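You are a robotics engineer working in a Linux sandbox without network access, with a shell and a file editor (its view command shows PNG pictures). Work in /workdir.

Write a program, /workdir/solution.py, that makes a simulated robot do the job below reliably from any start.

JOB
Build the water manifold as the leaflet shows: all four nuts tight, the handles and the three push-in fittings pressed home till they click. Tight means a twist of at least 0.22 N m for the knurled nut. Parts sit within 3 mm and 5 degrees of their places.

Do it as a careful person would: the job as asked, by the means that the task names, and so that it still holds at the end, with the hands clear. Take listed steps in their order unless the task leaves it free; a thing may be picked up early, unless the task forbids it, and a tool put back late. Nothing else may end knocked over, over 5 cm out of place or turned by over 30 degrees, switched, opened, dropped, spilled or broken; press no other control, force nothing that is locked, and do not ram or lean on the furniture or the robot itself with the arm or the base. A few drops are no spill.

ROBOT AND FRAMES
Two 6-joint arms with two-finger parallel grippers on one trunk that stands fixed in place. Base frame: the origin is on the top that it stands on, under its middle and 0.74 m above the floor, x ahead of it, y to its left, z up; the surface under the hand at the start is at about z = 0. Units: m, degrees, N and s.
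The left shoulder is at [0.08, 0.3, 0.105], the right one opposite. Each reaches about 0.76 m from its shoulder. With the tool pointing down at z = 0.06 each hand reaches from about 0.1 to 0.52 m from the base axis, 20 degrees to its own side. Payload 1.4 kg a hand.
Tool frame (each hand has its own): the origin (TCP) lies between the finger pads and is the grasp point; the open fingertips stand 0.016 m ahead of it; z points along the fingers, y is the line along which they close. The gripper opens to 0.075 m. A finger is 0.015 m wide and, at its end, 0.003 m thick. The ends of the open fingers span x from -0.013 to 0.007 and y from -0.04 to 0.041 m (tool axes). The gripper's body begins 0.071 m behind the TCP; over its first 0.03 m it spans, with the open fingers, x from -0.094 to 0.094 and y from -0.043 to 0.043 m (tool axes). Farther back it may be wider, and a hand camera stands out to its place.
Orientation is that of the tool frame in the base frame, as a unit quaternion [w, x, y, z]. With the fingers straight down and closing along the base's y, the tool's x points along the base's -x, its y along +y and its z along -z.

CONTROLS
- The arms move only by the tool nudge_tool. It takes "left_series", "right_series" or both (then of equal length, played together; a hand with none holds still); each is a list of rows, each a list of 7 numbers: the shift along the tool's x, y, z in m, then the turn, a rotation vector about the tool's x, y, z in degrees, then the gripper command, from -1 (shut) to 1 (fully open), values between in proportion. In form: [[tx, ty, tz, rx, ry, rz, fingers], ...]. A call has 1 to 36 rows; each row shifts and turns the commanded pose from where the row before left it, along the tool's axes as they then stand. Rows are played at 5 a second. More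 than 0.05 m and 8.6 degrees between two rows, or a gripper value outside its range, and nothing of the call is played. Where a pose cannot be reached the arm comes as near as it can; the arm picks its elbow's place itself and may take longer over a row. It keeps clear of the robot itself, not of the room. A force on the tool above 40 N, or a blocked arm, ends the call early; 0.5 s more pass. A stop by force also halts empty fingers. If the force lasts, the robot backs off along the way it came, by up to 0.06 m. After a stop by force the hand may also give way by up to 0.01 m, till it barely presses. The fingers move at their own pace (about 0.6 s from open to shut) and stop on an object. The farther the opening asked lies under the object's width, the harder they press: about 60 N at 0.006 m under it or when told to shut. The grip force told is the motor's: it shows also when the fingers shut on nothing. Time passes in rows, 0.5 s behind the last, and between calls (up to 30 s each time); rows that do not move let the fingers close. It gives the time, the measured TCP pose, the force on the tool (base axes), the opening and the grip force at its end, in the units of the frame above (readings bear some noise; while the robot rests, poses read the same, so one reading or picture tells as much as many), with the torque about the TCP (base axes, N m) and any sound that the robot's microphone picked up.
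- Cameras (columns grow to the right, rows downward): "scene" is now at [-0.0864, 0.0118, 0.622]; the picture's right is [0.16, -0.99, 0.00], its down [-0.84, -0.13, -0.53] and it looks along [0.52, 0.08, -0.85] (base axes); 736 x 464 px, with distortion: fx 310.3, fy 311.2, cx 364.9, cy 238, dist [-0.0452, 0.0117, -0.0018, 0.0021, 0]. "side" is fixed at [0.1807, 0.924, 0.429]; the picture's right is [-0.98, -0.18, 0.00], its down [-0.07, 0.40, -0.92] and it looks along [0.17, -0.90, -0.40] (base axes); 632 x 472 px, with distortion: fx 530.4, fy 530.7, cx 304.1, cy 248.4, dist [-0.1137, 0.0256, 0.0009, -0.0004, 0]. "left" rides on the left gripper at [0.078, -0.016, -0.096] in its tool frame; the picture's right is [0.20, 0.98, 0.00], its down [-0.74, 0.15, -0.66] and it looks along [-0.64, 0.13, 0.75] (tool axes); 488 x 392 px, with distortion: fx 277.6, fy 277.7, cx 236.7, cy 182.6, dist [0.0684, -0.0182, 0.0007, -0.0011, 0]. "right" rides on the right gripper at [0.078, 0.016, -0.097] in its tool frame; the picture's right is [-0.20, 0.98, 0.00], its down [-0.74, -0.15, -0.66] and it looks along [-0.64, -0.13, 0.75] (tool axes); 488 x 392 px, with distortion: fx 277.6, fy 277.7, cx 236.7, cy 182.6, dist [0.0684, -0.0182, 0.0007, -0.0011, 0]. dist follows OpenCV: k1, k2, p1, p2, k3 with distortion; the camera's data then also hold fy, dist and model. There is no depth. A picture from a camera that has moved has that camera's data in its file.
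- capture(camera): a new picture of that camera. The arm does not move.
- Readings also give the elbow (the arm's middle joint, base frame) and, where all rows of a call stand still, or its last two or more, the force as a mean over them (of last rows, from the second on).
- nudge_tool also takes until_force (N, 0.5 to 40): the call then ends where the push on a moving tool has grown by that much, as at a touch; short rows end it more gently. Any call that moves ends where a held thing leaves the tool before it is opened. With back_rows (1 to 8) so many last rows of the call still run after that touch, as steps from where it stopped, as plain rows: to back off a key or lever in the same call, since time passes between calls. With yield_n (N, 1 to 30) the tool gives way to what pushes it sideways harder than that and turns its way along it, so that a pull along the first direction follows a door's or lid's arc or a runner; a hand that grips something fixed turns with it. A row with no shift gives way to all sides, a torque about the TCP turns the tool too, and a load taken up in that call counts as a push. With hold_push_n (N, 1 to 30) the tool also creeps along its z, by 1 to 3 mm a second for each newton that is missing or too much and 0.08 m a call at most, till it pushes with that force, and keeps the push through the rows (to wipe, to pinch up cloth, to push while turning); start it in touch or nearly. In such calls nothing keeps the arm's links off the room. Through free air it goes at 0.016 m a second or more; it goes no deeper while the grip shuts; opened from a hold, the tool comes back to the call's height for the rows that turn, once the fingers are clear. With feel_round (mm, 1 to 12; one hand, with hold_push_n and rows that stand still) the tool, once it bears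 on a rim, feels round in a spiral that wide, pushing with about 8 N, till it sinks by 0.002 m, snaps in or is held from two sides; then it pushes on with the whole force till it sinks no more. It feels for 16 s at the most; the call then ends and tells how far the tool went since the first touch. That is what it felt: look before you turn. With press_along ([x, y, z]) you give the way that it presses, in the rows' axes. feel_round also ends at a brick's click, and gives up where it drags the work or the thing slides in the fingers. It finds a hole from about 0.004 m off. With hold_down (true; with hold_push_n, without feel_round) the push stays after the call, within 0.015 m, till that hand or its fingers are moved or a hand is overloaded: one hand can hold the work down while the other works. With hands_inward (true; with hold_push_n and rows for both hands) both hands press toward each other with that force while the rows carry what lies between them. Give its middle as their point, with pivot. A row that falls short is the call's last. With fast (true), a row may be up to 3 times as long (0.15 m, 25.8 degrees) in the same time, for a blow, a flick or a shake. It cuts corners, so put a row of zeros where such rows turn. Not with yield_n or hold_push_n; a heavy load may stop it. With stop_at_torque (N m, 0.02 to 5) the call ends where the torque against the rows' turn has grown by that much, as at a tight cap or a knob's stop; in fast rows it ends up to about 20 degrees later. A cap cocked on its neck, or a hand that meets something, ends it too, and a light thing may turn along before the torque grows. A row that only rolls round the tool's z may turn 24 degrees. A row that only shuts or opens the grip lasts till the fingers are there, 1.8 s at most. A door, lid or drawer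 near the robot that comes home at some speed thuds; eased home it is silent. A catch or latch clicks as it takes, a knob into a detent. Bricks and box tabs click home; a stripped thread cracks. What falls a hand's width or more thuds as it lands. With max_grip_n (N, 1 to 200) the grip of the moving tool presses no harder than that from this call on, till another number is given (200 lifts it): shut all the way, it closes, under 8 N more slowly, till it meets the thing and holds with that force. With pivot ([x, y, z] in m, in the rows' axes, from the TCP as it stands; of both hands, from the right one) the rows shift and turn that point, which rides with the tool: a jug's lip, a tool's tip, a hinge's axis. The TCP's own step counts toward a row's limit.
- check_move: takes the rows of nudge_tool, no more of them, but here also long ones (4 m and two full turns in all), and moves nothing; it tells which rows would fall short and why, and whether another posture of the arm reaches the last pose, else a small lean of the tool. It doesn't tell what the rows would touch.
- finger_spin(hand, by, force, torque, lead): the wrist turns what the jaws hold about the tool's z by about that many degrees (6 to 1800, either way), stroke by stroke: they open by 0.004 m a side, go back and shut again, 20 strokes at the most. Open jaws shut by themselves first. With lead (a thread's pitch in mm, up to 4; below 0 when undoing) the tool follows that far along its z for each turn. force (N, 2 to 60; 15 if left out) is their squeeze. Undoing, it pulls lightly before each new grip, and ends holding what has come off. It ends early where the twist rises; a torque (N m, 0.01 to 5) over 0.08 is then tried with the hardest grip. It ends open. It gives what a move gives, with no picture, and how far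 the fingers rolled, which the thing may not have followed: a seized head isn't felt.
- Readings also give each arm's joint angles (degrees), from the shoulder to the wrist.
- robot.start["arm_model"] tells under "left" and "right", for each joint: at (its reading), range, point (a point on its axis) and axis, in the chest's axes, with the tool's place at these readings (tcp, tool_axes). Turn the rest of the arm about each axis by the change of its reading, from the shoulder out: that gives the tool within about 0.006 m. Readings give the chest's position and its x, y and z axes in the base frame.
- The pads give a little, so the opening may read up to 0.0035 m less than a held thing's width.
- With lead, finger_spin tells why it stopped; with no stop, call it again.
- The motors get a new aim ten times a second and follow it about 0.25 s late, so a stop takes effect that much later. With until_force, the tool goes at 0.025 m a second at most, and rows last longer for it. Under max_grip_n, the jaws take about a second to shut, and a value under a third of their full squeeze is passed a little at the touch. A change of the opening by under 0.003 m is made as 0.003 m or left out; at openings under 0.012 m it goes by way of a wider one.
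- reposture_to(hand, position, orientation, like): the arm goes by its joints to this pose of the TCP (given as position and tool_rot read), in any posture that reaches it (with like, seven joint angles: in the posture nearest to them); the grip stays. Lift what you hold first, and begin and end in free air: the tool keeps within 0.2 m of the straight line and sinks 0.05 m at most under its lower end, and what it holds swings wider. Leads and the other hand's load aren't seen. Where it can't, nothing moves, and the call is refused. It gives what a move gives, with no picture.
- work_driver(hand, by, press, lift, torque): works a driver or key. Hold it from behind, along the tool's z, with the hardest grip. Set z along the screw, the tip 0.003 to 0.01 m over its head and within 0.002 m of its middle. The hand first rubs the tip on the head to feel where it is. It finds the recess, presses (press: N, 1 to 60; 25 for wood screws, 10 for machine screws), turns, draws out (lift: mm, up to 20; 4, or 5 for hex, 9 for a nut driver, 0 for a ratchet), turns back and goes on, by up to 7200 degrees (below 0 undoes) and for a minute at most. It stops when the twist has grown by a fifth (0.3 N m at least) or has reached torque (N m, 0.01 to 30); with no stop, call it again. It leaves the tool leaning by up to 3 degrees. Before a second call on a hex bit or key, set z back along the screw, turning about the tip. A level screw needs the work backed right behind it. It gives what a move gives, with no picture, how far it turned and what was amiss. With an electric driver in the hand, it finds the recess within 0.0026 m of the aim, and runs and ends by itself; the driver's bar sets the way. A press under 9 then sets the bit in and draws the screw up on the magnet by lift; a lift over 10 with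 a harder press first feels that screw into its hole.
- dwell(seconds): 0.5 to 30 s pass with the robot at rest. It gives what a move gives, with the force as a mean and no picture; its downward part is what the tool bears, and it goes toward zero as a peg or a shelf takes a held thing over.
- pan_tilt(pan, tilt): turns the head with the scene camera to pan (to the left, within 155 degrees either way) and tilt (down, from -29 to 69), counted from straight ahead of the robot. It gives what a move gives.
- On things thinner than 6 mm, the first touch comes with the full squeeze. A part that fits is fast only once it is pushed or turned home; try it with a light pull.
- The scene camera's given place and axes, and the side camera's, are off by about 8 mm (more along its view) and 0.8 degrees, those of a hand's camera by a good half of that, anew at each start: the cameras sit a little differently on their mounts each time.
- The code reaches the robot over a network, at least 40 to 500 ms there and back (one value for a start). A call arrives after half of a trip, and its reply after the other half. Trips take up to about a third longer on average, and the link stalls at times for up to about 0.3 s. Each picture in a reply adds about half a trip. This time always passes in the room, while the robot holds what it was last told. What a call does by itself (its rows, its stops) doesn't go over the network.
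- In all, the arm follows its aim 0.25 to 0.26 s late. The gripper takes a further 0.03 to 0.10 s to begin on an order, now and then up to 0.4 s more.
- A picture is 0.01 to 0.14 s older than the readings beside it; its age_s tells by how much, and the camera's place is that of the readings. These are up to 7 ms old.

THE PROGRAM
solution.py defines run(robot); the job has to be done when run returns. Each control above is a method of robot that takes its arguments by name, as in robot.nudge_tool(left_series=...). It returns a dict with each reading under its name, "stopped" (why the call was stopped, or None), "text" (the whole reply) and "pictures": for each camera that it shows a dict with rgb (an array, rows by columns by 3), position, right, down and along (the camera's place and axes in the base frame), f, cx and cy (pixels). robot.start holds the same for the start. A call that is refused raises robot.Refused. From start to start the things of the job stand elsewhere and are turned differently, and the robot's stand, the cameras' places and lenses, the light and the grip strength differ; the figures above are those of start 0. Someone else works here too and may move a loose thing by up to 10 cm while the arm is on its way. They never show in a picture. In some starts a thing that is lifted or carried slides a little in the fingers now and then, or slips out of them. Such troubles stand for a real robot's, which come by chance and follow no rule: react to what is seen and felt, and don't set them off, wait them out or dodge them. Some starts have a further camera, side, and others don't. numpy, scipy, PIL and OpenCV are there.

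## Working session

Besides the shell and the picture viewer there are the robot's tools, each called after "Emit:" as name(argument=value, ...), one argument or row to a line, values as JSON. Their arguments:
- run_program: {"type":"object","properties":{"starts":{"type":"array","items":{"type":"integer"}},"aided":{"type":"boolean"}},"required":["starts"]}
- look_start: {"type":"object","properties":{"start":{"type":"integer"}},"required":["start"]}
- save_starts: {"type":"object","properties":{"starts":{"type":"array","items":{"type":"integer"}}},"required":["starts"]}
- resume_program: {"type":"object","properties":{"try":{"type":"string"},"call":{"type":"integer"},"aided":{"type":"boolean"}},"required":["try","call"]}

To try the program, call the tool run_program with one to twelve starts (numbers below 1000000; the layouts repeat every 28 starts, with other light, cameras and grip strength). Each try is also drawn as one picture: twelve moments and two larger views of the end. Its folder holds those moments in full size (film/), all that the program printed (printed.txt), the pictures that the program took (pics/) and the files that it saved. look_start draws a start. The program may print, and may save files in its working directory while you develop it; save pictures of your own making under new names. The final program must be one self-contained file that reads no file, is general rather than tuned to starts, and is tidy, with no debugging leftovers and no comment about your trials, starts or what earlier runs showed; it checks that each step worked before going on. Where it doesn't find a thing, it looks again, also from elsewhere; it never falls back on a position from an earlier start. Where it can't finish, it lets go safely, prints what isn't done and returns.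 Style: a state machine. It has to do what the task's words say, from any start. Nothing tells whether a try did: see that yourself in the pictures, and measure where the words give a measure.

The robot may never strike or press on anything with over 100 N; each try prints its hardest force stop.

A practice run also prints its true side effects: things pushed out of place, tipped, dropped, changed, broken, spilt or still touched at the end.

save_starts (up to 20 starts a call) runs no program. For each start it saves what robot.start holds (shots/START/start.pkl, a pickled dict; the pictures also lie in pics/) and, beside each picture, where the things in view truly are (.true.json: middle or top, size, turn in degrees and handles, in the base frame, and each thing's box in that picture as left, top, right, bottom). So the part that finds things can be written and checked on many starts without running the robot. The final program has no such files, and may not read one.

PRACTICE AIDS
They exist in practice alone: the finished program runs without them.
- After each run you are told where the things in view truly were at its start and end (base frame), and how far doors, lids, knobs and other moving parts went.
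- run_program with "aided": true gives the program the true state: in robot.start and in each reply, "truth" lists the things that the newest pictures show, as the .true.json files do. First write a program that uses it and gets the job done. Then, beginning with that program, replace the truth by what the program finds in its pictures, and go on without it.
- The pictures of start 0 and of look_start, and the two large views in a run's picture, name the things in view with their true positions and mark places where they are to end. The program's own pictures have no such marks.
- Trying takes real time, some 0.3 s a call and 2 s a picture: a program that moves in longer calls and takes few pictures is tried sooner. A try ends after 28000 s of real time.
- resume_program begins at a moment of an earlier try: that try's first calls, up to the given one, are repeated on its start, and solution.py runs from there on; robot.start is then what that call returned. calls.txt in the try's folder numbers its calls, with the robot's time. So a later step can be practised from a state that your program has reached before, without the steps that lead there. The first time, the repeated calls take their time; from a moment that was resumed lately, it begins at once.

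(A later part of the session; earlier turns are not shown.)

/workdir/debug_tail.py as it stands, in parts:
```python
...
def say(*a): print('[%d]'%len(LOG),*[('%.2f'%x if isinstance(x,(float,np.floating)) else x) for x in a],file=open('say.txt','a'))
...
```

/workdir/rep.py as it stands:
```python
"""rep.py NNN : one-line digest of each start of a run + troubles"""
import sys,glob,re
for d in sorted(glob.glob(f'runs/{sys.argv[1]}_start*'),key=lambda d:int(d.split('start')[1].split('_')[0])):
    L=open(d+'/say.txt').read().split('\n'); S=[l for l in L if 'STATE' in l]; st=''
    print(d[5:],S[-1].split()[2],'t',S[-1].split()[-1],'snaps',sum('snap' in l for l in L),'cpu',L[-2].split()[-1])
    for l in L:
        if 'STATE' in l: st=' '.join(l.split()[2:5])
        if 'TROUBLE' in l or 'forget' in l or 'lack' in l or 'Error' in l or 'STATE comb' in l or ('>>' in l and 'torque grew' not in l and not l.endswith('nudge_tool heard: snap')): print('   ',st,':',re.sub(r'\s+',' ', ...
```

Emit:
run_program(
  starts=[30,35,40,54,47,41,6,10,11,14,15,50],
  aided=true,
)

```text
start 30: the program ran to its end; ended at 2959 s after 867 calls; force stops 0; side effects: none; picture: runs/014_start30/film.png
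truly, at the start (base frame, m): valve cartridge middle [0.239, 0.017, 0.033], turned -41.0 degrees; packing ring middle [0.135, -0.098, 0.005], turned -78.0 degrees; valve cartridge middle [0.57, -0.176, 0.033], turned -74.0 degrees; packing ring middle [0.093, -0.027, 0.005], turned -39.0 degrees; valve cartridge middle [0.267, 0.131, 0.033], turned -69.0 degrees; packing ring middle [0.172, -0.053, 0.005], turned -49.0 degrees; valve cartridge middle [0.528, -0.341, 0.033], turned -59.0 degrees; packing ring middle [0.202, 0.055, 0.005], turned -41.0 degrees; knurled nut middle [0.129, 0.063, 0.014], turned -27.0 degrees; valve handle middle [0.033, 0.111, 0.011], turned -47.0 degrees; knurled nut middle [0.49, -0.386, 0.014], turned -65.0 degrees; valve handle middle [-0.05, 0.14, 0.011], turned -23.0 degrees; knurled nut middle [0.141, 0.197, 0.014], turned -61.0 degrees; valve handle middle [0.616, -0.232, 0.011], turned -15.0 degrees; knurled nut middle [0.569, -0.411, 0.014], turned -27.0 degrees; valve handle middle [0.579, -0.291, 0.011], turned -45.0 degrees
truly, at the end (base frame, m): valve cartridge middle [0.421, -0.201, 0.089], turned -87.0 degrees; valve cartridge middle [0.301, -0.209, 0.089], turned -91.0 degrees; packing ring middle [0.301, -0.208, 0.089], turned 173.0 degrees; valve cartridge middle [0.364, -0.145, 0.089], turned -106.0 degrees; packing ring middle [0.364, -0.145, 0.089], turned -88.0 degrees; valve cartridge middle [0.358, -0.265, 0.089], turned -48.0 degrees; packing ring middle [0.421, -0.201, 0.089], turned -93.0 degrees; knurled nut middle [0.357, -0.265, 0.085], turned -109.0 degrees; valve handle middle [0.358, -0.265, 0.121], turned -87.0 degrees; knurled nut middle [0.301, -0.209, 0.085], turned -23.0 degrees; valve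 handle middle [-0.05, 0.14, 0.011], turned -23.0 degrees; knurled nut middle [0.421, -0.202, 0.085], turned -73.0 degrees; valve handle middle [0.364, -0.145, 0.121], turned 28.0 degrees; knurled nut middle [0.364, -0.145, 0.085], turned 2.0 degrees; valve handle middle [0.421, -0.201, 0.121], turned -43.0 degrees; hammer arrester middle [0.509, -0.12, 0.062], turned -37.0 degrees
blue handle (cold pipe, left), grasp: the part is gone from under the hand
blue handle (cold pipe, left), grasp: the part is gone from under the hand
blue handle (cold pipe, left), grasp: the part is gone from under the hand
blue handle (cold pipe, left), comb: a blue handle is nowhere in sight
blue handle (cold pipe, left), comb: a blue handle is nowhere in sight
Not done: blue handle (cold pipe, left), vent (hot pipe, left), gauge (hot pipe, right), arrester (cold pipe, right)

start 35: the program ran to its end; ended at 5214 s after 1480 calls; force stops 0; side effects: none; picture: runs/014_start35/film.png
truly, at the start (base frame, m): valve cartridge middle [0.407, 0.019, 0.033], turned -61.0 degrees; packing ring middle [0.117, 0.022, 0.005], turned -110.0 degrees; valve cartridge middle [0.337, -0.325, 0.033], turned -127.0 degrees; packing ring middle [0.079, 0.082, 0.005], turned -112.0 degrees; valve cartridge middle [0.342, 0.148, 0.033], turned -105.0 degrees; packing ring middle [0.381, 0.092, 0.005], turned -83.0 degrees; valve cartridge middle [0.275, -0.317, 0.033], turned -109.0 degrees; packing ring middle [0.304, 0.205, 0.005], turned -107.0 degrees; knurled nut middle [0.241, 0.27, 0.014], turned -59.0 degrees; valve handle middle [0.139, 0.25, 0.011], turned -77.0 degrees; knurled nut middle [0.187, -0.345, 0.014], turned -69.0 degrees; valve handle middle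 [0.142, 0.401, 0.011], turned -125.0 degrees; knurled nut middle [0.335, 0.327, 0.014], turned -55.0 degrees; valve handle middle [0.469, -0.308, 0.011], turned -83.0 degrees; knurled nut middle [0.286, -0.445, 0.014], turned -80.0 degrees; valve handle middle [0.431, -0.406, 0.011], turned -74.0 degrees
truly, at the end (base frame, m): valve cartridge middle [0.215, -0.14, 0.089], turned -57.0 degrees; packing ring middle [0.216, -0.139, 0.089], turned -157.0 degrees; valve cartridge middle [0.305, -0.14, 0.089], turned -88.0 degrees; packing ring middle [0.305, -0.06, 0.089], turned -101.0 degrees; valve cartridge middle [0.305, -0.06, 0.089], turned -134.0 degrees; packing ring middle [0.305, -0.139, 0.089], turned -102.0 degrees; valve cartridge middle [0.215, -0.06, 0.089], turned -45.0 degrees; packing ring middle [0.215, -0.06, 0.089], turned -142.0 degrees; knurled nut middle [0.215, -0.06, 0.085], turned -154.0 degrees; valve handle middle [0.108, 0.032, 0.011], turned -55.0 degrees; knurled nut middle [0.305, -0.14, 0.085], turned 19.0 degrees; valve handle middle [0.215, -0.06, 0.121], turned 166.0 degrees; knurled nut middle [0.305, -0.06, 0.085], turned -141.0 degrees; valve handle middle [0.305, -0.14, 0.121], turned -60.0 degrees; knurled nut middle [0.215, -0.14, 0.085], turned -10.0 degrees; valve handle middle [0.305, -0.06, 0.121], turned -13.0 degrees
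ring (cold pipe, right), grasp: the part is gone from under the hand
red handle (hot pipe, right), insert: the part does not go down
blue handle (cold pipe, right), comb: a blue handle is nowhere in sight
blue handle (cold pipe, right), comb: a blue handle is nowhere in sight
blue handle (cold pipe, right), comb: a blue handle is nowhere in sight
Not done: blue handle (cold pipe, right), vent (hot pipe, left), gauge (hot pipe, right), arrester (cold pipe, right)

start 40: the program ran to its end; ended at 1968 s after 733 calls; force stops 0; side effects: none; picture: runs/014_start40/film.png
truly, at the start (base frame, m): valve cartridge middle [0.371, 0.031, 0.033], turned -66.0 degrees; packing ring middle [0.183, -0.246, 0.005], turned -13.0 degrees; valve cartridge middle [0.572, -0.296, 0.033], turned -57.0 degrees; packing ring middle [0.057, -0.083, 0.005], turned -57.0 degrees; valve cartridge middle [0.261, 0.02, 0.033], turned -65.0 degrees; packing ring middle [0.22, -0.046, 0.005], turned -77.0 degrees; valve cartridge middle [0.638, -0.369, 0.033], turned -66.0 degrees; packing ring middle [0.156, -0.065, 0.005], turned -15.0 degrees; knurled nut middle [0.159, 0.106, 0.014], turned -23.0 degrees; valve handle middle [0.099, 0.053, 0.011], turned -21.0 degrees; knurled nut middle [0.503, -0.381, 0.014], turned -28.0 degrees; valve handle middle [0.009, 0.15, 0.011], turned -31.0 degrees; knurled nut middle [0.116, 0.17, 0.014], turned -48.0 degrees; valve handle middle [0.659, -0.229, 0.011], turned -80.0 degrees; knurled nut middle [0.593, -0.421, 0.014], turned -78.0 degrees; valve handle middle [0.705, -0.322, 0.011], turned -59.0 degrees
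truly, at the end (base frame, m): valve cartridge middle [0.3, -0.209, 0.089], turned -93.0 degrees; packing ring middle [0.358, -0.265, 0.089], turned 4.0 degrees; valve cartridge middle [0.364, -0.145, 0.089], turned -31.0 degrees; packing ring middle [0.421, -0.201, 0.089], turned 177.0 degrees; valve cartridge middle [0.358, -0.265, 0.089], turned -118.0 degrees; packing ring middle [0.3, -0.208, 0.089], turned -165.0 degrees; valve cartridge middle [0.421, -0.201, 0.089], turned -44.0 degrees; packing ring middle [0.364, -0.145, 0.089], turned -58.0 degrees; knurled nut middle [0.357, -0.265, 0.085], turned -51.0 degrees; valve handle middle [0.3, -0.209, 0.121], turned -1.0 degrees; knurled nut middle [0.364, -0.145, 0.085], turned 0.0 degrees; valve handle middle [0.358, -0.265, 0.121], turned -87.0 degrees; knurled nut middle [0.421, -0.202, 0.085], turned -165.0 degrees; valve handle middle [0.364, -0.145, 0.121], turned -48.0 degrees; knurled nut middle [0.301, -0.209, 0.085], turned -81.0 degrees; valve handle middle [0.421, -0.201, 0.121], turned -53.0 degrees

start 54: the program ran to its end; ended at 2220 s after 719 calls; force stops 0; side effects: none; picture: runs/014_start54/film.png
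truly, at the start (base frame, m): valve cartridge middle [0.262, 0.005, 0.033], turned -44.0 degrees; packing ring middle [0.161, -0.21, 0.005], turned -73.0 degrees; valve cartridge middle [0.525, -0.342, 0.033], turned -53.0 degrees; packing ring middle [0.101, -0.165, 0.005], turned -14.0 degrees; valve cartridge middle [0.32, 0.049, 0.033], turned -64.0 degrees; packing ring middle [0.206, -0.049, 0.005], turned -49.0 degrees; packing ring middle [0.074, -0.047, 0.005], turned -78.0 degrees; knurled nut middle [0.131, 0.074, 0.014], turned -11.0 degrees; valve handle middle [0.089, 0.017, 0.011], turned -37.0 degrees; knurled nut middle [0.461, -0.444, 0.014], turned -7.0 degrees; valve handle middle [-0.047, 0.156, 0.011], turned -38.0 degrees; knurled nut middle [0.141, 0.196, 0.014], turned -44.0 degrees; valve handle middle [0.633, -0.375, 0.011], turned -72.0 degrees; knurled nut middle [0.501, -0.495, 0.014], turned -41.0 degrees; valve handle middle [0.726, -0.325, 0.011], turned -76.0 degrees; hammer arrester middle [0.528, -0.167, 0.062], turned -47.0 degrees
truly, at the end (base frame, m): valve cartridge middle [0.421, -0.202, 0.089], turned -86.0 degrees; packing ring middle [0.357, -0.266, 0.089], turned -76.0 degrees; valve cartridge middle [0.365, -0.145, 0.089], turned -21.0 degrees; packing ring middle [0.365, -0.145, 0.089], turned 39.0 degrees; valve cartridge middle [0.357, -0.265, 0.089], turned -112.0 degrees; packing ring middle [0.301, -0.209, 0.089], turned -90.0 degrees; valve cartridge middle [0.301, -0.209, 0.089], turned -13.0 degrees; knurled nut middle [0.364, -0.145, 0.085], turned -76.0 degrees; valve handle middle [0.089, 0.017, 0.011], turned -37.0 degrees; knurled nut middle [0.301, -0.209, 0.085], turned 27.0 degrees; valve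 handle middle [0.221, -0.291, 0.011], turned -126.0 degrees; knurled nut middle [0.421, -0.202, 0.086], turned -107.0 degrees; valve handle middle [0.421, -0.202, 0.121], turned -59.0 degrees; knurled nut middle [0.357, -0.265, 0.085], turned -10.0 degrees; valve handle middle [0.365, -0.145, 0.121], turned -38.0 degrees; hammer arrester middle [0.528, -0.167, 0.062], turned -47.0 degrees
blue handle (cold pipe, left), align: the blue handle does not show in the fingers
blue handle (cold pipe, left), align: the blue handle does not show in the fingers
blue handle (cold pipe, left), align: the blue handle does not show in the fingers
blue handle (cold pipe, left), align: the blue handle does not show in the fingers
blue handle (cold pipe, left), align: the blue handle does not show in the fingers
blue handle (cold pipe, left), align: the blue handle does not show in the fingers
blue handle (cold pipe, left), align: the blue handle does not show in the fingers
Not done: blue handle (cold pipe, left), blue handle (cold pipe, right), vent (hot pipe, left), gauge (hot pipe, right), arrester (cold pipe, right)

start 47: the program ran to its end; ended at 2286 s after 788 calls; force stops 0; side effects: none; picture: runs/014_start47/film.png
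truly, at the start (base frame, m): valve cartridge middle [0.425, 0.058, 0.033], turned -75.0 degrees; packing ring middle [0.13, 0.079, 0.005], turned -105.0 degrees; valve cartridge middle [0.276, -0.337, 0.033], turned -109.0 degrees; packing ring middle [0.088, 0.138, 0.005], turned -68.0 degrees; valve cartridge middle [0.379, 0.106, 0.033], turned -94.0 degrees; packing ring middle [0.166, 0.15, 0.005], turned -67.0 degrees; valve cartridge middle [0.337, -0.378, 0.033], turned -110.0 degrees; packing ring middle [0.218, 0.148, 0.005], turned -95.0 degrees; knurled nut middle [0.427, 0.185, 0.014], turned -96.0 degrees; valve handle middle [0.177, 0.26, 0.011], turned -102.0 degrees; knurled nut middle [0.191, -0.36, 0.014], turned -116.0 degrees; valve handle middle [0.148, 0.33, 0.011], turned -54.0 degrees; knurled nut middle [0.244, 0.279, 0.014], turned -56.0 degrees; valve handle middle [0.415, -0.306, 0.011], turned -53.0 degrees; knurled nut middle [0.27, -0.431, 0.014], turned -93.0 degrees; valve handle middle [0.52, -0.264, 0.011], turned -98.0 degrees
truly, at the end (base frame, m): valve cartridge middle [0.215, -0.06, 0.089], turned -109.0 degrees; packing ring middle [0.216, -0.14, 0.089], turned 173.0 degrees; valve cartridge middle [0.216, -0.14, 0.089], turned -40.0 degrees; packing ring middle [0.215, -0.06, 0.089], turned -7.0 degrees; valve cartridge middle [0.305, -0.06, 0.089], turned -118.0 degrees; packing ring middle [0.306, -0.061, 0.089], turned -105.0 degrees; valve cartridge middle [0.305, -0.14, 0.089], turned -59.0 degrees; knurled nut middle [0.305, -0.06, 0.085], turned -142.0 degrees; valve handle middle [0.215, -0.06, 0.121], turned 161.0 degrees; knurled nut middle [0.215, -0.14, 0.085], turned -8.0 degrees; valve handle middle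 [0.216, -0.14, 0.121], turned -153.0 degrees; knurled nut middle [0.215, -0.06, 0.085], turned -140.0 degrees; valve handle middle [0.305, -0.06, 0.121], turned 54.0 degrees; knurled nut middle [0.305, -0.14, 0.085], turned 0.0 degrees; valve handle middle [0.305, -0.14, 0.121], turned -104.0 degrees; hammer arrester middle [0.215, -0.212, 0.112], turned -86.0 degrees
nut (hot pipe, left), grasp: the fingers, 48 mm apart, do not hold the nut
nut (hot pipe, left), grasp: the fingers, 49 mm apart, do not hold the nut

start 41: the program ran to its end; ended at 1736 s after 642 calls; force stops 0; side effects: mf handle3 is still touched; picture: runs/014_start41/film.png
truly, at the start (base frame, m): valve cartridge middle [0.431, 0.022, 0.033], turned -90.0 degrees; packing ring middle [0.103, 0.091, 0.005], turned -86.0 degrees; valve cartridge middle [0.323, -0.321, 0.033], turned -103.0 degrees; packing ring middle [0.165, 0.135, 0.005], turned -82.0 degrees; valve cartridge middle [0.323, 0.121, 0.033], turned -112.0 degrees; packing ring middle [0.265, 0.122, 0.005], turned -66.0 degrees; valve cartridge middle [0.298, -0.401, 0.033], turned -91.0 degrees; packing ring middle [0.352, 0.185, 0.005], turned -124.0 degrees; knurled nut middle [0.242, 0.273, 0.014], turned -118.0 degrees; valve handle middle [0.186, 0.342, 0.011], turned -60.0 degrees; knurled nut middle [0.231, -0.319, 0.014], turned -63.0 degrees; valve handle middle [0.206, 0.444, 0.011], turned -82.0 degrees; knurled nut middle [0.423, 0.347, 0.014], turned -72.0 degrees; valve handle middle [0.535, -0.207, 0.011], turned -59.0 degrees; knurled nut middle [0.202, -0.404, 0.014], turned -119.0 degrees; valve handle middle [0.289, -0.468, 0.011], turned -114.0 degrees
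truly, at the end (base frame, m): valve cartridge middle [0.215, -0.06, 0.089], turned -121.0 degrees; packing ring middle [0.215, -0.139, 0.09], turned -125.0 degrees; valve cartridge middle [0.305, -0.14, 0.089], turned -153.0 degrees; packing ring middle [0.305, -0.061, 0.089], turned -117.0 degrees; valve cartridge middle [0.305, -0.06, 0.089], turned -135.0 degrees; packing ring middle [0.305, -0.14, 0.089], turned -110.0 degrees; valve cartridge middle [0.215, -0.14, 0.089], turned -15.0 degrees; packing ring middle [0.215, -0.06, 0.089], turned 155.0 degrees; knurled nut middle [0.215, -0.06, 0.085], turned 148.0 degrees; valve handle middle [0.186, 0.342, 0.011], turned -60.0 degrees; knurled nut middle [0.305, -0.14, 0.085], turned -11.0 degrees; valve handle middle [0.206, 0.444, 0.011], turned -82.0 degrees; knurled nut middle [0.305, -0.06, 0.085], turned -145.0 degrees; valve handle middle [0.535, -0.207, 0.011], turned -59.0 degrees; knurled nut middle [0.215, -0.14, 0.086], turned -17.0 degrees; valve handle middle [0.054, -0.582, 0.187], turned -158.0 degrees
cartridge (hot pipe, right), carry: stopped in row 4 (right hand): the held thing left the tool; the commanded pose is now the measured one
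red handle (hot pipe, left), set_down: there is no free place in reach
red handle (hot pipe, left), set_down: there is no free place in reach
red handle (hot pipe, left), set_down: there is no free place in reach
red handle (hot pipe, left), set_down: there is no free place in reach
red handle (hot pipe, left), set_down: there is no free place in reach
red handle (hot pipe, left), set_down: there is no free place in reach
red handle (hot pipe, left), set_down: there is no free place in reach
while letting go: there is no free place in reach
Not done: red handle (hot pipe, left), red handle (hot pipe, right), blue handle (cold pipe, left), blue handle (cold pipe, right), vent (hot pipe, left), gauge (hot pipe, right), arrester (cold pipe, right)

start 6: the program ran to its end; ended at 2020 s after 728 calls; force stops 0; side effects: none; picture: runs/014_start6/film.png
truly, at the start (base frame, m): valve cartridge middle [0.452, 0.11, 0.033], turned -61.0 degrees; packing ring middle [0.145, 0.12, 0.005], turned -55.0 degrees; valve cartridge middle [0.395, -0.312, 0.033], turned -95.0 degrees; packing ring middle [0.215, 0.107, 0.005], turned -108.0 degrees; valve cartridge middle [0.392, 0.176, 0.033], turned -100.0 degrees; packing ring middle [0.308, 0.122, 0.005], turned -74.0 degrees; valve cartridge middle [0.259, -0.375, 0.033], turned -87.0 degrees; packing ring middle [0.191, 0.181, 0.005], turned -98.0 degrees; knurled nut middle [0.382, 0.262, 0.014], turned -73.0 degrees; valve handle middle [0.186, 0.298, 0.011], turned -126.0 degrees; knurled nut middle [0.318, -0.303, 0.014], turned -88.0 degrees; valve handle middle [0.365, 0.416, 0.011], turned -92.0 degrees; knurled nut middle [0.462, 0.351, 0.014], turned -78.0 degrees; valve handle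 middle [0.355, -0.378, 0.011], turned -56.0 degrees; knurled nut middle [0.272, -0.43, 0.014], turned -100.0 degrees; valve handle middle [0.425, -0.367, 0.011], turned -110.0 degrees
truly, at the end (base frame, m): valve cartridge middle [0.265, -0.06, 0.089], turned -95.0 degrees; packing ring middle [0.265, -0.139, 0.089], turned -121.0 degrees; valve cartridge middle [0.355, -0.06, 0.089], turned -55.0 degrees; packing ring middle [0.265, -0.06, 0.089], turned -140.0 degrees; valve cartridge middle [0.265, -0.14, 0.089], turned -145.0 degrees; valve cartridge middle [0.355, -0.14, 0.089], turned -37.0 degrees; knurled nut middle [0.355, -0.06, 0.085], turned -128.0 degrees; valve handle middle [0.265, -0.06, 0.121], turned -151.0 degrees; knurled nut middle [0.265, -0.14, 0.085], turned 14.0 degrees; valve handle middle [0.265, -0.14, 0.121], turned -177.0 degrees; knurled nut middle [0.265, -0.06, 0.085], turned -145.0 degrees; valve handle middle [0.355, -0.06, 0.121], turned 11.0 degrees; knurled nut middle [0.355, -0.14, 0.085], turned -50.0 degrees; valve handle middle [0.355, -0.14, 0.121], turned -71.0 degrees; hammer arrester middle [0.265, -0.212, 0.112], turned -88.0 degrees; pressure gauge middle [0.355, -0.212, 0.083], turned -44.0 degrees

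start 10: the program ran to its end; ended at 2478 s after 841 calls; force stops 0; side effects: mf arrester is still touched; picture: runs/014_start10/film.png
truly, at the start (base frame, m): valve cartridge middle [0.465, 0.058, 0.033], turned -94.0 degrees; packing ring middle [0.221, 0.11, 0.005], turned -88.0 degrees; valve cartridge middle [0.412, -0.346, 0.033], turned -81.0 degrees; packing ring middle [0.149, 0.16, 0.005], turned -80.0 degrees; valve cartridge middle [0.386, 0.122, 0.033], turned -87.0 degrees; packing ring middle [0.29, 0.103, 0.005], turned -96.0 degrees; valve cartridge middle [0.321, -0.381, 0.033], turned -67.0 degrees; packing ring middle [0.298, 0.237, 0.005], turned -116.0 degrees; knurled nut middle [0.402, 0.304, 0.014], turned -88.0 degrees; valve handle middle [0.386, 0.228, 0.011], turned -110.0 degrees; knurled nut middle [0.313, -0.315, 0.014], turned -103.0 degrees; valve handle middle [0.266, 0.427, 0.011], turned -125.0 degrees; knurled nut middle [0.468, 0.26, 0.014], turned -104.0 degrees; valve handle middle [0.564, -0.269, 0.011], turned -126.0 degrees; knurled nut middle [0.182, -0.419, 0.014], turned -121.0 degrees; valve handle middle [0.484, -0.378, 0.011], turned -88.0 degrees
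truly, at the end (base frame, m): valve cartridge middle [0.265, -0.06, 0.089], turned -124.0 degrees; packing ring middle [0.355, -0.14, 0.089], turned -142.0 degrees; valve cartridge middle [0.265, -0.14, 0.089], turned -39.0 degrees; packing ring middle [0.355, -0.06, 0.089], turned -122.0 degrees; valve cartridge middle [0.355, -0.06, 0.089], turned -110.0 degrees; valve cartridge middle [0.355, -0.14, 0.089], turned -26.0 degrees; packing ring middle [0.265, -0.06, 0.089], turned -167.0 degrees; knurled nut middle [0.355, -0.06, 0.085], turned -152.0 degrees; valve handle middle [0.265, -0.14, 0.121], turned -146.0 degrees; knurled nut middle [0.265, -0.14, 0.085], turned -63.0 degrees; valve handle middle [0.265, -0.06, 0.121], turned 129.0 degrees; knurled nut middle [0.265, -0.06, 0.085], turned -159.0 degrees; valve handle middle [0.355, -0.14, 0.121], turned -79.0 degrees; knurled nut middle [0.355, -0.14, 0.085], turned -39.0 degrees; valve handle middle [0.355, -0.06, 0.121], turned -40.0 degrees; hammer arrester middle [0.036, -0.574, 0.147], turned 172.0 degrees
nut (hot pipe, left), align: something holds the left hand up
nut (hot pipe, left), survey: something holds the left hand up
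red handle (hot pipe, right), grasp: a pose is out of reach
vent (hot pipe, left), inspect: the board is not where it was
arrester (cold pipe, right), align: the arrester does not show in the fingers
arrester (cold pipe, right), align: the arrester does not show in the fingers
arrester (cold pipe, right), align: the arrester does not show in the fingers
arrester (cold pipe, right), align: something holds the right hand up
arrester (cold pipe, right), align: something holds the right hand up
arrester (cold pipe, right), align: something holds the right hand up
arrester (cold pipe, right), survey: something holds the right hand up
while letting go: there is no free place in reach
while letting go: something holds the right hand up
Not done: arrester (cold pipe, right)

start 11: the program ran to its end; ended at 1692 s after 597 calls; force stops 0; side effects: mf handle3 is still touched; picture: runs/014_start11/film.png
truly, at the start (base frame, m): valve cartridge middle [0.495, 0.029, 0.033], turned -68.0 degrees; packing ring middle [0.128, 0.092, 0.005], turned -90.0 degrees; valve cartridge middle [0.352, -0.339, 0.033], turned -95.0 degrees; packing ring middle [0.296, 0.25, 0.005], turned -103.0 degrees; valve cartridge middle [0.378, 0.169, 0.033], turned -110.0 degrees; packing ring middle [0.298, 0.123, 0.005], turned -61.0 degrees; valve cartridge middle [0.412, -0.386, 0.033], turned -109.0 degrees; packing ring middle [0.212, 0.191, 0.005], turned -68.0 degrees; knurled nut middle [0.482, 0.165, 0.014], turned -111.0 degrees; valve handle middle [0.181, 0.302, 0.011], turned -67.0 degrees; knurled nut middle [0.261, -0.315, 0.014], turned -83.0 degrees; valve handle middle [0.195, 0.394, 0.011], turned -73.0 degrees; knurled nut middle [0.384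, 0.38, 0.014], turned -109.0 degrees; valve handle middle [0.475, -0.318, 0.011], turned -66.0 degrees; knurled nut middle [0.335, -0.442, 0.014], turned -91.0 degrees; valve handle middle [0.477, -0.427, 0.011], turned -67.0 degrees
truly, at the end (base frame, m): valve cartridge middle [0.265, -0.14, 0.089], turned -101.0 degrees; packing ring middle [0.355, -0.059, 0.089], turned -144.0 degrees; valve cartridge middle [0.355, -0.06, 0.089], turned -49.0 degrees; packing ring middle [0.265, -0.06, 0.089], turned -153.0 degrees; valve cartridge middle [0.265, -0.06, 0.089], turned -148.0 degrees; valve cartridge middle [0.355, -0.14, 0.089], turned -69.0 degrees; packing ring middle [0.264, -0.14, 0.09], turned -103.0 degrees; knurled nut middle [0.265, -0.06, 0.085], turned -152.0 degrees; valve handle middle [0.181, 0.302, 0.011], turned -67.0 degrees; knurled nut middle [0.265, -0.14, 0.086], turned 21.0 degrees; valve handle middle [0.195, 0.394, 0.011], turned -73.0 degrees; knurled nut middle [0.355, -0.06, 0.085], turned 174.0 degrees; valve handle middle [0.475, -0.318, 0.011], turned -66.0 degrees; knurled nut middle [0.355, -0.14, 0.085], turned -46.0 degrees; valve handle middle [0.056, -0.581, 0.185], turned -105.0 degrees; hammer arrester middle [0.47, -0.235, 0.062], turned -92.0 degrees
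red handle (hot pipe, left), grasp: a pose is out of reach
red handle (hot pipe, left), set_down: there is no free place in reach
red handle (hot pipe, left), set_down: there is no free place in reach
red handle (hot pipe, left), set_down: there is no free place in reach
red handle (hot pipe, left), set_down: there is no free place in reach
red handle (hot pipe, left), set_down: there is no free place in reach
red handle (hot pipe, left), set_down: there is no free place in reach
while letting go: there is no free place in reach
Not done: red handle (hot pipe, left), red handle (hot pipe, right), blue handle (cold pipe, left), blue handle (cold pipe, right), vent (hot pipe, left), gauge (hot pipe, right), arrester (cold pipe, right)

start 14: the program ran to its end; ended at 2116 s after 802 calls; force stops 0; side effects: none; picture: runs/014_start14/film.png
truly, at the start (base frame, m): valve cartridge middle [0.5, 0.039, 0.033], turned -64.0 degrees; packing ring middle [0.27, 0.15, 0.005], turned -91.0 degrees; valve cartridge middle [0.422, -0.324, 0.033], turned -89.0 degrees; packing ring middle [0.149, 0.117, 0.005], turned -67.0 degrees; valve cartridge middle [0.41, 0.249, 0.033], turned -89.0 degrees; packing ring middle [0.397, 0.129, 0.005], turned -98.0 degrees; valve cartridge middle [0.345, -0.419, 0.033], turned -52.0 degrees; packing ring middle [0.4, 0.177, 0.005], turned -104.0 degrees; knurled nut middle [0.521, 0.28, 0.014], turned -120.0 degrees; valve handle middle [0.205, 0.26, 0.011], turned -54.0 degrees; knurled nut middle [0.341, -0.322, 0.014], turned -86.0 degrees; valve handle middle [0.35, 0.432, 0.011], turned -82.0 degrees; knurled nut middle [0.45, 0.345, 0.014], turned -119.0 degrees; valve handle middle [0.53, -0.316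, 0.011], turned -81.0 degrees; knurled nut middle [0.226, -0.328, 0.014], turned -93.0 degrees; valve handle middle [0.483, -0.422, 0.011], turned -104.0 degrees
truly, at the end (base frame, m): valve cartridge middle [0.265, -0.14, 0.089], turned -83.0 degrees; valve cartridge middle [0.355, -0.06, 0.089], turned -35.0 degrees; packing ring middle [0.354, -0.061, 0.089], turned -119.0 degrees; valve cartridge middle [0.265, -0.06, 0.089], turned -143.0 degrees; packing ring middle [0.265, -0.06, 0.089], turned -98.0 degrees; valve cartridge middle [0.355, -0.14, 0.089], turned -2.0 degrees; packing ring middle [0.265, -0.139, 0.089], turned -162.0 degrees; knurled nut middle [0.265, -0.06, 0.085], turned 158.0 degrees; valve handle middle [0.265, -0.06, 0.121], turned -136.0 degrees; knurled nut middle [0.355, -0.14, 0.085], turned -40.0 degrees; valve handle middle [0.265, -0.14, 0.121], turned -172.0 degrees; knurled nut middle [0.355, -0.06, 0.085], turned 169.0 degrees; valve handle middle [0.355, -0.14, 0.121], turned -39.0 degrees; knurled nut middle [0.265, -0.14, 0.085], turned -21.0 degrees; valve handle middle [0.355, -0.06, 0.121], turned -49.0 degrees; hammer arrester middle [0.265, -0.212, 0.112], turned -75.0 degrees
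cartridge (cold pipe, right), carry: stopped in row 10 (left hand): the held thing left the tool; the commanded pose is now the measured one

start 15: the program ran to its end; ended at 2592 s after 840 calls; force stops 0; side effects: none; picture: runs/014_start15/film.png
truly, at the start (base frame, m): valve cartridge middle [0.456, -0.008, 0.033], turned -107.0 degrees; packing ring middle [0.129, -0.005, 0.005], turned -75.0 degrees; valve cartridge middle [0.374, -0.339, 0.033], turned -92.0 degrees; packing ring middle [0.267, 0.224, 0.005], turned -111.0 degrees; valve cartridge middle [0.48, 0.091, 0.033], turned -64.0 degrees; packing ring middle [0.425, 0.132, 0.005], turned -128.0 degrees; valve cartridge middle [0.418, -0.339, 0.033], turned -90.0 degrees; packing ring middle [0.359, 0.208, 0.005], turned -119.0 degrees; knurled nut middle [0.37, 0.275, 0.014], turned -96.0 degrees; valve handle middle [0.303, 0.32, 0.011], turned -96.0 degrees; knurled nut middle [0.234, -0.339, 0.014], turned -56.0 degrees; valve handle middle [0.236, 0.392, 0.011], turned -82.0 degrees; knurled nut middle [0.414, 0.395, 0.014], turned -68.0 degrees; valve handle middle [0.517, -0.26, 0.011], turned -98.0 degrees; knurled nut middle [0.317, -0.372, 0.014], turned -109.0 degrees; valve handle middle [0.403, -0.403, 0.011], turned -104.0 degrees
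truly, at the end (base frame, m): valve cartridge middle [0.355, -0.06, 0.089], turned -120.0 degrees; packing ring middle [0.355, -0.139, 0.089], turned -114.0 degrees; valve cartridge middle [0.265, -0.14, 0.089], turned -58.0 degrees; packing ring middle [0.264, -0.06, 0.089], turned -164.0 degrees; valve cartridge middle [0.265, -0.06, 0.089], turned -98.0 degrees; packing ring middle [0.355, -0.061, 0.089], turned -156.0 degrees; valve cartridge middle [0.355, -0.139, 0.089], turned -52.0 degrees; packing ring middle [0.265, -0.14, 0.089], turned -171.0 degrees; knurled nut middle [0.355, -0.06, 0.085], turned -142.0 degrees; valve handle middle [0.265, -0.06, 0.121], turned -161.0 degrees; knurled nut middle [0.355, -0.14, 0.085], turned 24.0 degrees; valve handle middle [0.265, -0.14, 0.121], turned 150.0 degrees; knurled nut middle [0.265, -0.06, 0.085], turned -154.0 degrees; valve handle middle [0.355, -0.06, 0.121], turned -40.0 degrees; knurled nut middle [0.265, -0.14, 0.085], turned -80.0 degrees; valve handle middle [0.355, -0.139, 0.121], turned -57.0 degrees
cartridge (cold pipe, left), align: the hand does not come to rest over the place

start 50: the program ran to its end; ended at 2084 s after 772 calls; force stops 0; side effects: none; picture: runs/014_start50/film.png
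truly, at the start (base frame, m): valve cartridge middle [0.284, 0.021, 0.033], turned -58.0 degrees; packing ring middle [0.145, -0.167, 0.005], turned -72.0 degrees; valve cartridge middle [0.565, -0.369, 0.033], turned -51.0 degrees; packing ring middle [0.09, -0.111, 0.005], turned -38.0 degrees; valve cartridge middle [0.204, 0.117, 0.033], turned -40.0 degrees; packing ring middle [0.157, -0.067, 0.005], turned -44.0 degrees; valve cartridge middle [0.587, -0.282, 0.033], turned -23.0 degrees; packing ring middle [0.117, 0.002, 0.005], turned -73.0 degrees; knurled nut middle [0.131, 0.084, 0.014], turned -12.0 degrees; valve handle middle [0.102, 0.154, 0.011], turned -42.0 degrees; knurled nut middle [0.512, -0.428, 0.014], turned -61.0 degrees; valve handle middle [-0.063, 0.078, 0.011], turned -11.0 degrees; knurled nut middle [0.148, 0.203, 0.014], turned -63.0 degrees; valve handle middle [0.643, -0.241, 0.011], turned -32.0 degrees; knurled nut middle [0.617, -0.42, 0.014], turned -49.0 degrees; valve handle middle [0.714, -0.351, 0.011], turned -73.0 degrees
truly, at the end (base frame, m): valve cartridge middle [0.3, -0.209, 0.089], turned -93.0 degrees; packing ring middle [0.364, -0.145, 0.089], turned -58.0 degrees; valve cartridge middle [0.421, -0.202, 0.089], turned -27.0 degrees; packing ring middle [0.3, -0.209, 0.089], turned -66.0 degrees; valve cartridge middle [0.364, -0.145, 0.089], turned -85.0 degrees; valve cartridge middle [0.357, -0.265, 0.089], turned -31.0 degrees; packing ring middle [0.357, -0.266, 0.089], turned -125.0 degrees; knurled nut middle [0.301, -0.209, 0.085], turned -94.0 degrees; valve handle middle [0.357, -0.265, 0.121], turned -134.0 degrees; knurled nut middle [0.357, -0.265, 0.085], turned -46.0 degrees; valve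 handle middle [0.3, -0.209, 0.121], turned 52.0 degrees; knurled nut middle [0.364, -0.145, 0.085], turned 156.0 degrees; valve handle middle [0.364, -0.145, 0.121], turned -46.0 degrees; knurled nut middle [0.421, -0.202, 0.085], turned -36.0 degrees; valve handle middle [0.421, -0.202, 0.121], turned -54.0 degrees; hammer arrester middle [0.408, -0.316, 0.112], turned -41.0 degrees
arrester (cold pipe, right), inspect: the board is not where it was
```

```bash
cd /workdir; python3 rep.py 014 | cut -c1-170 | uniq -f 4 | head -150
```

```text
014_start6 finish t 2009.00 snaps 7 cpu 78.50
    approach left cartridge : [28] forget cartridge [449.9 109.6 0. ]
    approach left blue : [610] forget blue handle [191.1 296.9 0. ]
014_start10 give_up t 2465.00 snaps 6 cpu 86.91
    approach right cartridge : [25] forget cartridge [ 419.6 -341.9 0. ]
    align left nut : [408] TROUBLE something holds the left hand up
    survey left nut : [414] TROUBLE something holds the left hand up
    recover left nut : [415] >> nudge_tool left hand out of reach, approached as far as the arm can: row 5 (row 5: joint 4 at its end (1 is at the shoulder); short by 0.0
    grasp right red : [609] TROUBLE a pose is out of reach
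    survey right red : [618] forget red handle [ 583.4 -252.4 0. ]
    inspect left vent : [724] TROUBLE the board is not where it was
    align right arrester : [778] TROUBLE the arrester does not show in the fingers
    align right arrester : [788] TROUBLE the arrester does not show in the fingers
    align right arrester : [798] TROUBLE the arrester does not show in the fingers
    align right arrester : [809] TROUBLE something holds the right hand up
    align right arrester : [819] TROUBLE something holds the right hand up
    align right arrester : [829] TROUBLE something holds the right hand up
    survey right arrester : [834] TROUBLE something holds the right hand up
014_start11 give_up t 1680.00 snaps 0 cpu 76.52
    approach right red : [545] forget red handle [ 474.9 -423.8 0. ]
    grasp right red : [554] TROUBLE a pose is out of reach
    set_down right red : [562] TROUBLE there is no free place in reach
    set_down right red : [568] TROUBLE there is no free place in reach
    set_down right red : [575] TROUBLE there is no free place in reach
    set_down right red : [581] TROUBLE there is no free place in reach
    set_down right red : [587] TROUBLE there is no free place in reach
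    set_down right red : [593] TROUBLE there is no free place in reach
014_start14 finish t 2105.10 snaps 7 cpu 80.89
    approach left cartridge : [74] forget cartridge [413.6 256.8 0. ]
    carry left cartridge : [108] >> nudge_tool stopped in row 10 (left hand): the held thing left the tool; the commanded pose is now the measured one
    carry left cartridge : [108] TROUBLE stopped in row 10 (left hand): the held thing left the tool; the commanded pose is now the measured one
    recover left cartridge : [109] forget cartridge [467.1 -45.4 73. ]
    comb left cartridge : [111] STATE comb left cartridge (cold pipe, right) t 305.40
014_start15 finish t 2579.60 snaps 7 cpu 124.95
    align left cartridge : [52] TROUBLE the hand does not come to rest over the place
    approach right cartridge : [98] forget cartridge [ 417.3 -339.4 0. ]
    approach right cartridge : [105] forget cartridge [ 417.3 -339.5 0. ]
    approach right cartridge : [118] forget cartridge [ 419.2 -338.2 0. ]
    approach right cartridge : [125] forget cartridge [ 419.5 -338.1 0. ]
    approach right cartridge : [132] forget cartridge [ 419.6 -338.2 0. ]
    approach right cartridge : [139] forget cartridge [ 419.8 -338.3 0. ]
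    approach right cartridge : [146] forget cartridge [ 419.7 -338.3 0. ]
    approach right cartridge : [153] forget cartridge [ 419.9 -338.4 0. ]
    approach right cartridge : [160] forget cartridge [ 419.8 -338.3 0. ]
    approach right cartridge : [186] forget cartridge [ 374.7 -339.2 0. ]
    approach right ring : [267] forget ring [128.3 -4. 0. ]
    approach right nut : [325] forget nut [ 315.6 -372. 0. ]
    approach right nut : [488] forget nut [ 231.5 -339.5 0. ]
    approach right red : [653] forget red handle [ 400.7 -404.4 0. ]
014_start30 give_up t 2937.90 snaps 3 cpu 118.61
    grasp right blue : [600] forget blue handle [-49.2 139.9 0. ]
    grasp right blue : [600] TROUBLE the part is gone from under the hand
    grasp right blue : [616] forget blue handle [-48.5 140.7 0. ]
    grasp right blue : [616] TROUBLE the part is gone from under the hand
    comb right blue : [633] STATE comb right blue handle (cold pipe, left) t 1873.20
    grasp right blue : [654] forget blue handle [-47.6 139.8 0. ]
    grasp right blue : [654] TROUBLE the part is gone from under the hand
    comb right blue : [671] STATE comb right blue handle (cold pipe, left) t 2033.00
    comb right blue : [759] TROUBLE a blue handle is nowhere in sight
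    comb right blue : [775] STATE comb right blue handle (cold pipe, left) t 2497.90
    comb right blue : [862] TROUBLE a blue handle is nowhere in sight
014_start35 give_up t 5194.70 snaps 3 cpu 260.17
    approach left cartridge : [74] forget cartridge [340.2 145. 0. ]
    grasp right ring : [159] forget ring [73.2 81.2 0. ]
    grasp right ring : [159] TROUBLE the part is gone from under the hand
    insert right red : [603] TROUBLE the part does not go down
    approach right blue : [654] forget blue handle [99.2 31.9 0. ]
    approach right blue : [671] forget blue handle [105.5 31.4 0. ]
    comb right blue : [684] STATE comb right blue handle (cold pipe, left) t 1985.70
    approach right blue : [695] forget blue handle [106.1 31.7 0. ]
    comb right blue : [708] STATE comb right blue handle (cold pipe, left) t 2071.90
    approach left blue : [725] forget blue handle [103.9 29.2 16. ]
    approach right blue : [741] forget blue handle [107.5 32. 0. ]
    comb right blue : [754] STATE comb right blue handle (cold pipe, left) t 2238.10
    approach right blue : [765] forget blue handle [109.3 27.1 15.1]
    comb right blue : [778] STATE comb right blue handle (cold pipe, left) t 2324.80
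    approach right blue : [789] forget blue handle [109.7 27.3 15. ]
    comb right blue : [802] STATE comb right blue handle (cold pipe, left) t 2411.30
    approach left blue : [808] forget blue handle [109.7 27.7 15.5]
    comb left blue : [821] STATE comb left blue handle (cold pipe, left) t 2470.30
    approach left blue : [827] forget blue handle [110. 27.2 14.9]
    comb left blue : [840] STATE comb left blue handle (cold pipe, left) t 2525.80
    approach right blue : [851] forget blue handle [110.2 27.2 14.5]
    comb right blue : [864] STATE comb right blue handle (cold pipe, left) t 2616.00
    approach left blue : [870] forget blue handle [110.2 27.6 15.3]
    comb left blue : [882] STATE comb left blue handle (cold pipe, left) t 2669.40
    approach left blue : [888] forget blue handle [110.1 27.7 15.4]
    comb left blue : [900] STATE comb left blue handle (cold pipe, left) t 2722.20
    approach right blue : [911] forget blue handle [110.3 27.6 15. ]
    comb right blue : [924] STATE comb right blue handle (cold pipe, left) t 2808.80
    approach right blue : [935] forget blue handle [110.4 27.3 14.8]
    comb right blue : [948] STATE comb right blue handle (cold pipe, left) t 2895.70
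    approach left blue : [954] forget blue handle [110.7 27.4 15. ]
    approach right blue : [971] forget blue handle [109.5 31.7 0. ]
    comb right blue : [984] STATE comb right blue handle (cold pipe, left) t 3008.70
    comb left blue : [1056] STATE comb left blue handle (cold pipe, right) t 3322.50
    comb left blue : [1184] TROUBLE a blue handle is nowhere in sight
    comb right blue : [1200] STATE comb right blue handle (cold pipe, right) t 3939.60
    comb right blue : [1329] TROUBLE a blue handle is nowhere in sight
    comb right blue : [1345] STATE comb right blue handle (cold pipe, right) t 4576.80
    comb right blue : [1474] TROUBLE a blue handle is nowhere in sight
014_start40 finish t 1957.80 snaps 7 cpu 65.90
014_start41 give_up t 1724.20 snaps 0 cpu 86.12
    carry right cartridge : [59] >> nudge_tool stopped in row 4 (right hand): the held thing left the tool; the commanded pose is now the measured one
    carry right cartridge : [59] TROUBLE stopped in row 4 (right hand): the held thing left the tool; the commanded pose is now the measured one
    recover right cartridge : [60] forget cartridge [ 314.4 -316.9 75.8]
    comb right cartridge : [62] STATE comb right cartridge (hot pipe, right) t 217.00
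    approach right red : [592] forget red handle [ 294.8 -466.1 0. ]
    set_down right red : [601] TROUBLE there is no free place in reach
    set_down right red : [607] TROUBLE there is no free place in reach
    set_down right red : [614] TROUBLE there is no free place in reach
    set_down right red : [620] TROUBLE there is no free place in reach
    set_down right red : [626] TROUBLE there is no free place in reach
    set_down right red : [632] TROUBLE there is no free place in reach
    set_down right red : [638] TROUBLE there is no free place in reach
014_start47 finish t 2272.30 snaps 7 cpu 96.88
    approach right cartridge : [25] forget cartridge [ 333.2 -376.7 0. ]
    approach right nut : [227] forget nut [ 257.3 -432.3 0. ]
    grasp right nut : [235] TROUBLE the fingers, 48 mm apart, do not hold the nut
    recover right nut : [236] forget nut [ 428.8 -554.8 15.3]
    comb right nut : [238] STATE comb right nut (hot pipe, left) t 702.30
    grasp right nut : [248] TROUBLE the fingers, 49 mm apart, do not hold the nut
    recover right nut : [249] forget nut [ 408.7 -561.2 23.4]
    comb right nut : [251] STATE comb right nut (hot pipe, left) t 735.90
    approach right nut : [256] forget nut [ 415.1 -636. 20.9]
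014_start50 finish t 2075.30 snaps 7 cpu 77.86
    comb right red : [542] STATE comb right red handle (hot pipe, left) t 1448.20
    inspect right arrester : [759] TROUBLE the board is not where it was
014_start54 give_up t 2177.10 snaps 2 cpu 71.23
    align right blue : [645] TROUBLE the blue handle does not show in the fingers
    align right blue : [655] TROUBLE the blue handle does not show in the fingers
    align right blue : [665] TROUBLE the blue handle does not show in the fingers
    align right blue : [675] TROUBLE the blue handle does not show in the fingers
    align right blue : [685] TROUBLE the blue handle does not show in the fingers
    align right blue : [695] TROUBLE the blue handle does not show in the fingers
    align right blue : [705] TROUBLE the blue handle does not show in the fingers
```

```bash
cd /workdir && cat > shares.py <<'EOF'
"""shares.py NNN.. : distribution of fit shares per start and sight type"""
import sys,glob,re,collections,numpy as np
K=['cartridge','ring','nut','red','blue','vent','gauge','arrester']
print(' '*8,'board     | part:',' '.join(k[:5].ljust(5) for k in K),'| load:',' '.join(k[:5].ljust(5) for k in K),'| fitted')
for r in sys.argv[1:]:
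  for d in sorted(glob.glob(f'runs/{r}_start*'),key=lambda d:int(d.split('start')[1].split('_')[0])):
    D=collections.defaultdict(list); st=k=''
    for l in open(d+'/say.txt'):
        w=l.replace(' handle','').split()
        if len(w)<4: continue
        if w[1]=='STATE': st,k=w[2],w[4]
        if w[1]=='see' and st not in('survey','comb'):
            D[(w[2],k) if w[2]=='load' else w[2]].append(float(w[4]))
        if w[1]=='fitted': D['f',w[2]].append(float(w[3]))
    f=lambda v:'%2d/%2d'%(100*min(v),min(99,100*np.median(v))) if v else '  -  '
    print(d[5:].replace('_start',' ').ljust(8),f(D['board']),'    |      ',*[f(D[k]) for k in K],'|      ',*[f(D['load',k]) for k in K],'|',*[f(D['f',k])[:2] for k in K])
EOF
python3 shares.py 011 014
```

```text
         board     | part: cartr ring  nut   red   blue  vent  gauge arres | load: cartr ring  nut   red   blue  vent  gauge arres | fitted
011 0    56/75     |       73/77 14/86 78/82 91/93 69/72 76/82 81/81 85/88 |       53/68 55/69 81/90 86/88 86/88 82/83 71/73 81/82 | 63 79 76 95 91 90 72 91
011 2    63/73     |       72/74 73/79 10/85   -     -     -     -     -   |       55/63 63/63 78/87   -     -     -     -     -   | 63 77 74               
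011 3    54/77     |       72/76 67/84 73/83 90/93 75/85 78/84 74/74 83/83 |       67/69 56/71 86/90 87/88 86/89 86/86 66/68 82/82 | 65 79 75 94 93 89 68 89
011 5    52/69     |       62/72 74/84 76/77 91/92 71/77 80/80 83/85 88/89 |       57/63 45/64 67/82 89/90 74/77 78/79 73/74 74/75 | 56 72 67 94 82 84 68 87
011 7    54/69     |       67/75 64/79 64/75 86/90   -     -     -     -   |       52/65 56/64 72/86 83/87   -     -     -     -   | 59 74 69 92            
011 8    56/71     |       26/71 63/85 61/78 76/86 76/85 84/84 85/85 88/89 |       56/65 47/65 75/86 80/83 85/89 82/82 73/74 82/82 | 59 74 72 83 89 86 71 94
011 12   69/77     |       15/78 72/88   -     -     -     -     -     -   |       64/70 69/71   -     -     -     -     -     -   | 62 85                  
011 13   65/72     |       27/75   -     -     -     -     -     -     -   |       56/69   -     -     -     -     -     -     -   | 60                     
011 17   56/73     |       69/73 79/84  8/77 67/88 54/84 90/90 82/83 81/84 |       66/69 57/63 81/87 80/84 79/86 85/86 72/73 82/83 | 63 73 75 92 87 89 72 85
011 19   76/79     |       73/77   -     -     -     -     -     -     -   |       62/69   -     -     -     -     -     -     -   | 63                     
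011 23   19/74     |       14/75 72/84  7/80 88/93 70/83 81/82 78/81 85/85 |       56/65 48/51 80/83 82/84 70/80 83/84 74/75 79/79 | 66 61 73 88 82 92 92 86
011 26   68/75     |       15/74 60/79   -     -     -     -     -     -   |       53/60 66/66   -     -     -     -     -     -   | 62 79                  
014 6    56/75     |       25/71 65/85 67/81 87/91  0/76 84/85 80/81 87/87 |       59/67 56/64 83/87 87/89 79/80 83/85 73/74 85/87 | 61 80 74 94 92 87 67 92
014 10   34/73     |       16/75 76/84 77/84 87/91 78/88 85/86 81/83 83/83 |       60/65 51/68 80/86 87/88 84/85 91/92 72/74 28/32 | 60 80 68 91 90 92 71   
014 11   61/72     |       70/75 74/83 77/85  0/49   -     -     -     -   |       59/65 64/68 77/87 52/66   -     -     -     -   | 64 75 68               
014 14   65/77     |       27/77 67/87 76/86 89/92 80/83 87/87 83/84 86/87 |       61/73 55/63 80/90 88/89 86/90 85/87 73/74 80/82 | 65 74 74 95 89 91 73 92
014 15   57/75     |        7/41 19/76 16/79  6/90 86/87 83/85 77/77 86/86 |       59/67 54/61 84/90 87/88 88/91 85/85 68/68 84/84 | 61 74 78 93 89 86 69 94
014 30   59/73     |       72/74 73/82 66/79 89/91 22/70   -     -     -   |       50/66 54/62 78/84 64/71 66/66   -     -     -   | 64 71 75 85 92         
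014 35   51/67     |       26/71  9/79 56/67 88/91 12/43   -     -     -   |       56/63 45/57 73/78 84/90 57/87   -     -     -   | 54 73 65 90 93         
014 40   56/75     |       75/76 69/83 86/88 85/93 75/82 88/88 81/83 83/83 |       65/68 51/67 83/87 51/65 64/71 91/91 78/78 84/85 | 66 74 73 81 91 89 93 93
014 41   61/75     |       67/80 73/85 76/84  0/53   -     -     -     -   |       57/76 50/61 77/90 68/69   -     -     -     -   | 60 77 73               
014 47   60/79     |        9/80 70/89  7/81 85/87 72/78 92/92 85/85 86/88 |       64/74 60/68 87/90 84/85 55/89 87/88 69/70 75/76 | 64 82 80 82 92 90 74 95
014 50   57/72     |       59/71 72/79 73/81 57/90 56/71 91/91 76/79 85/88 |       59/64 54/64 76/81 43/54 50/53 88/88 76/77 72/78 | 59 74 68 85 84 85 91 93
014 54   56/74     |       69/77 70/80 78/83 57/92 70/72   -     -     -   |       62/65 55/63 67/85 70/85 35/37   -     -     -   | 64 65 71 83            
```

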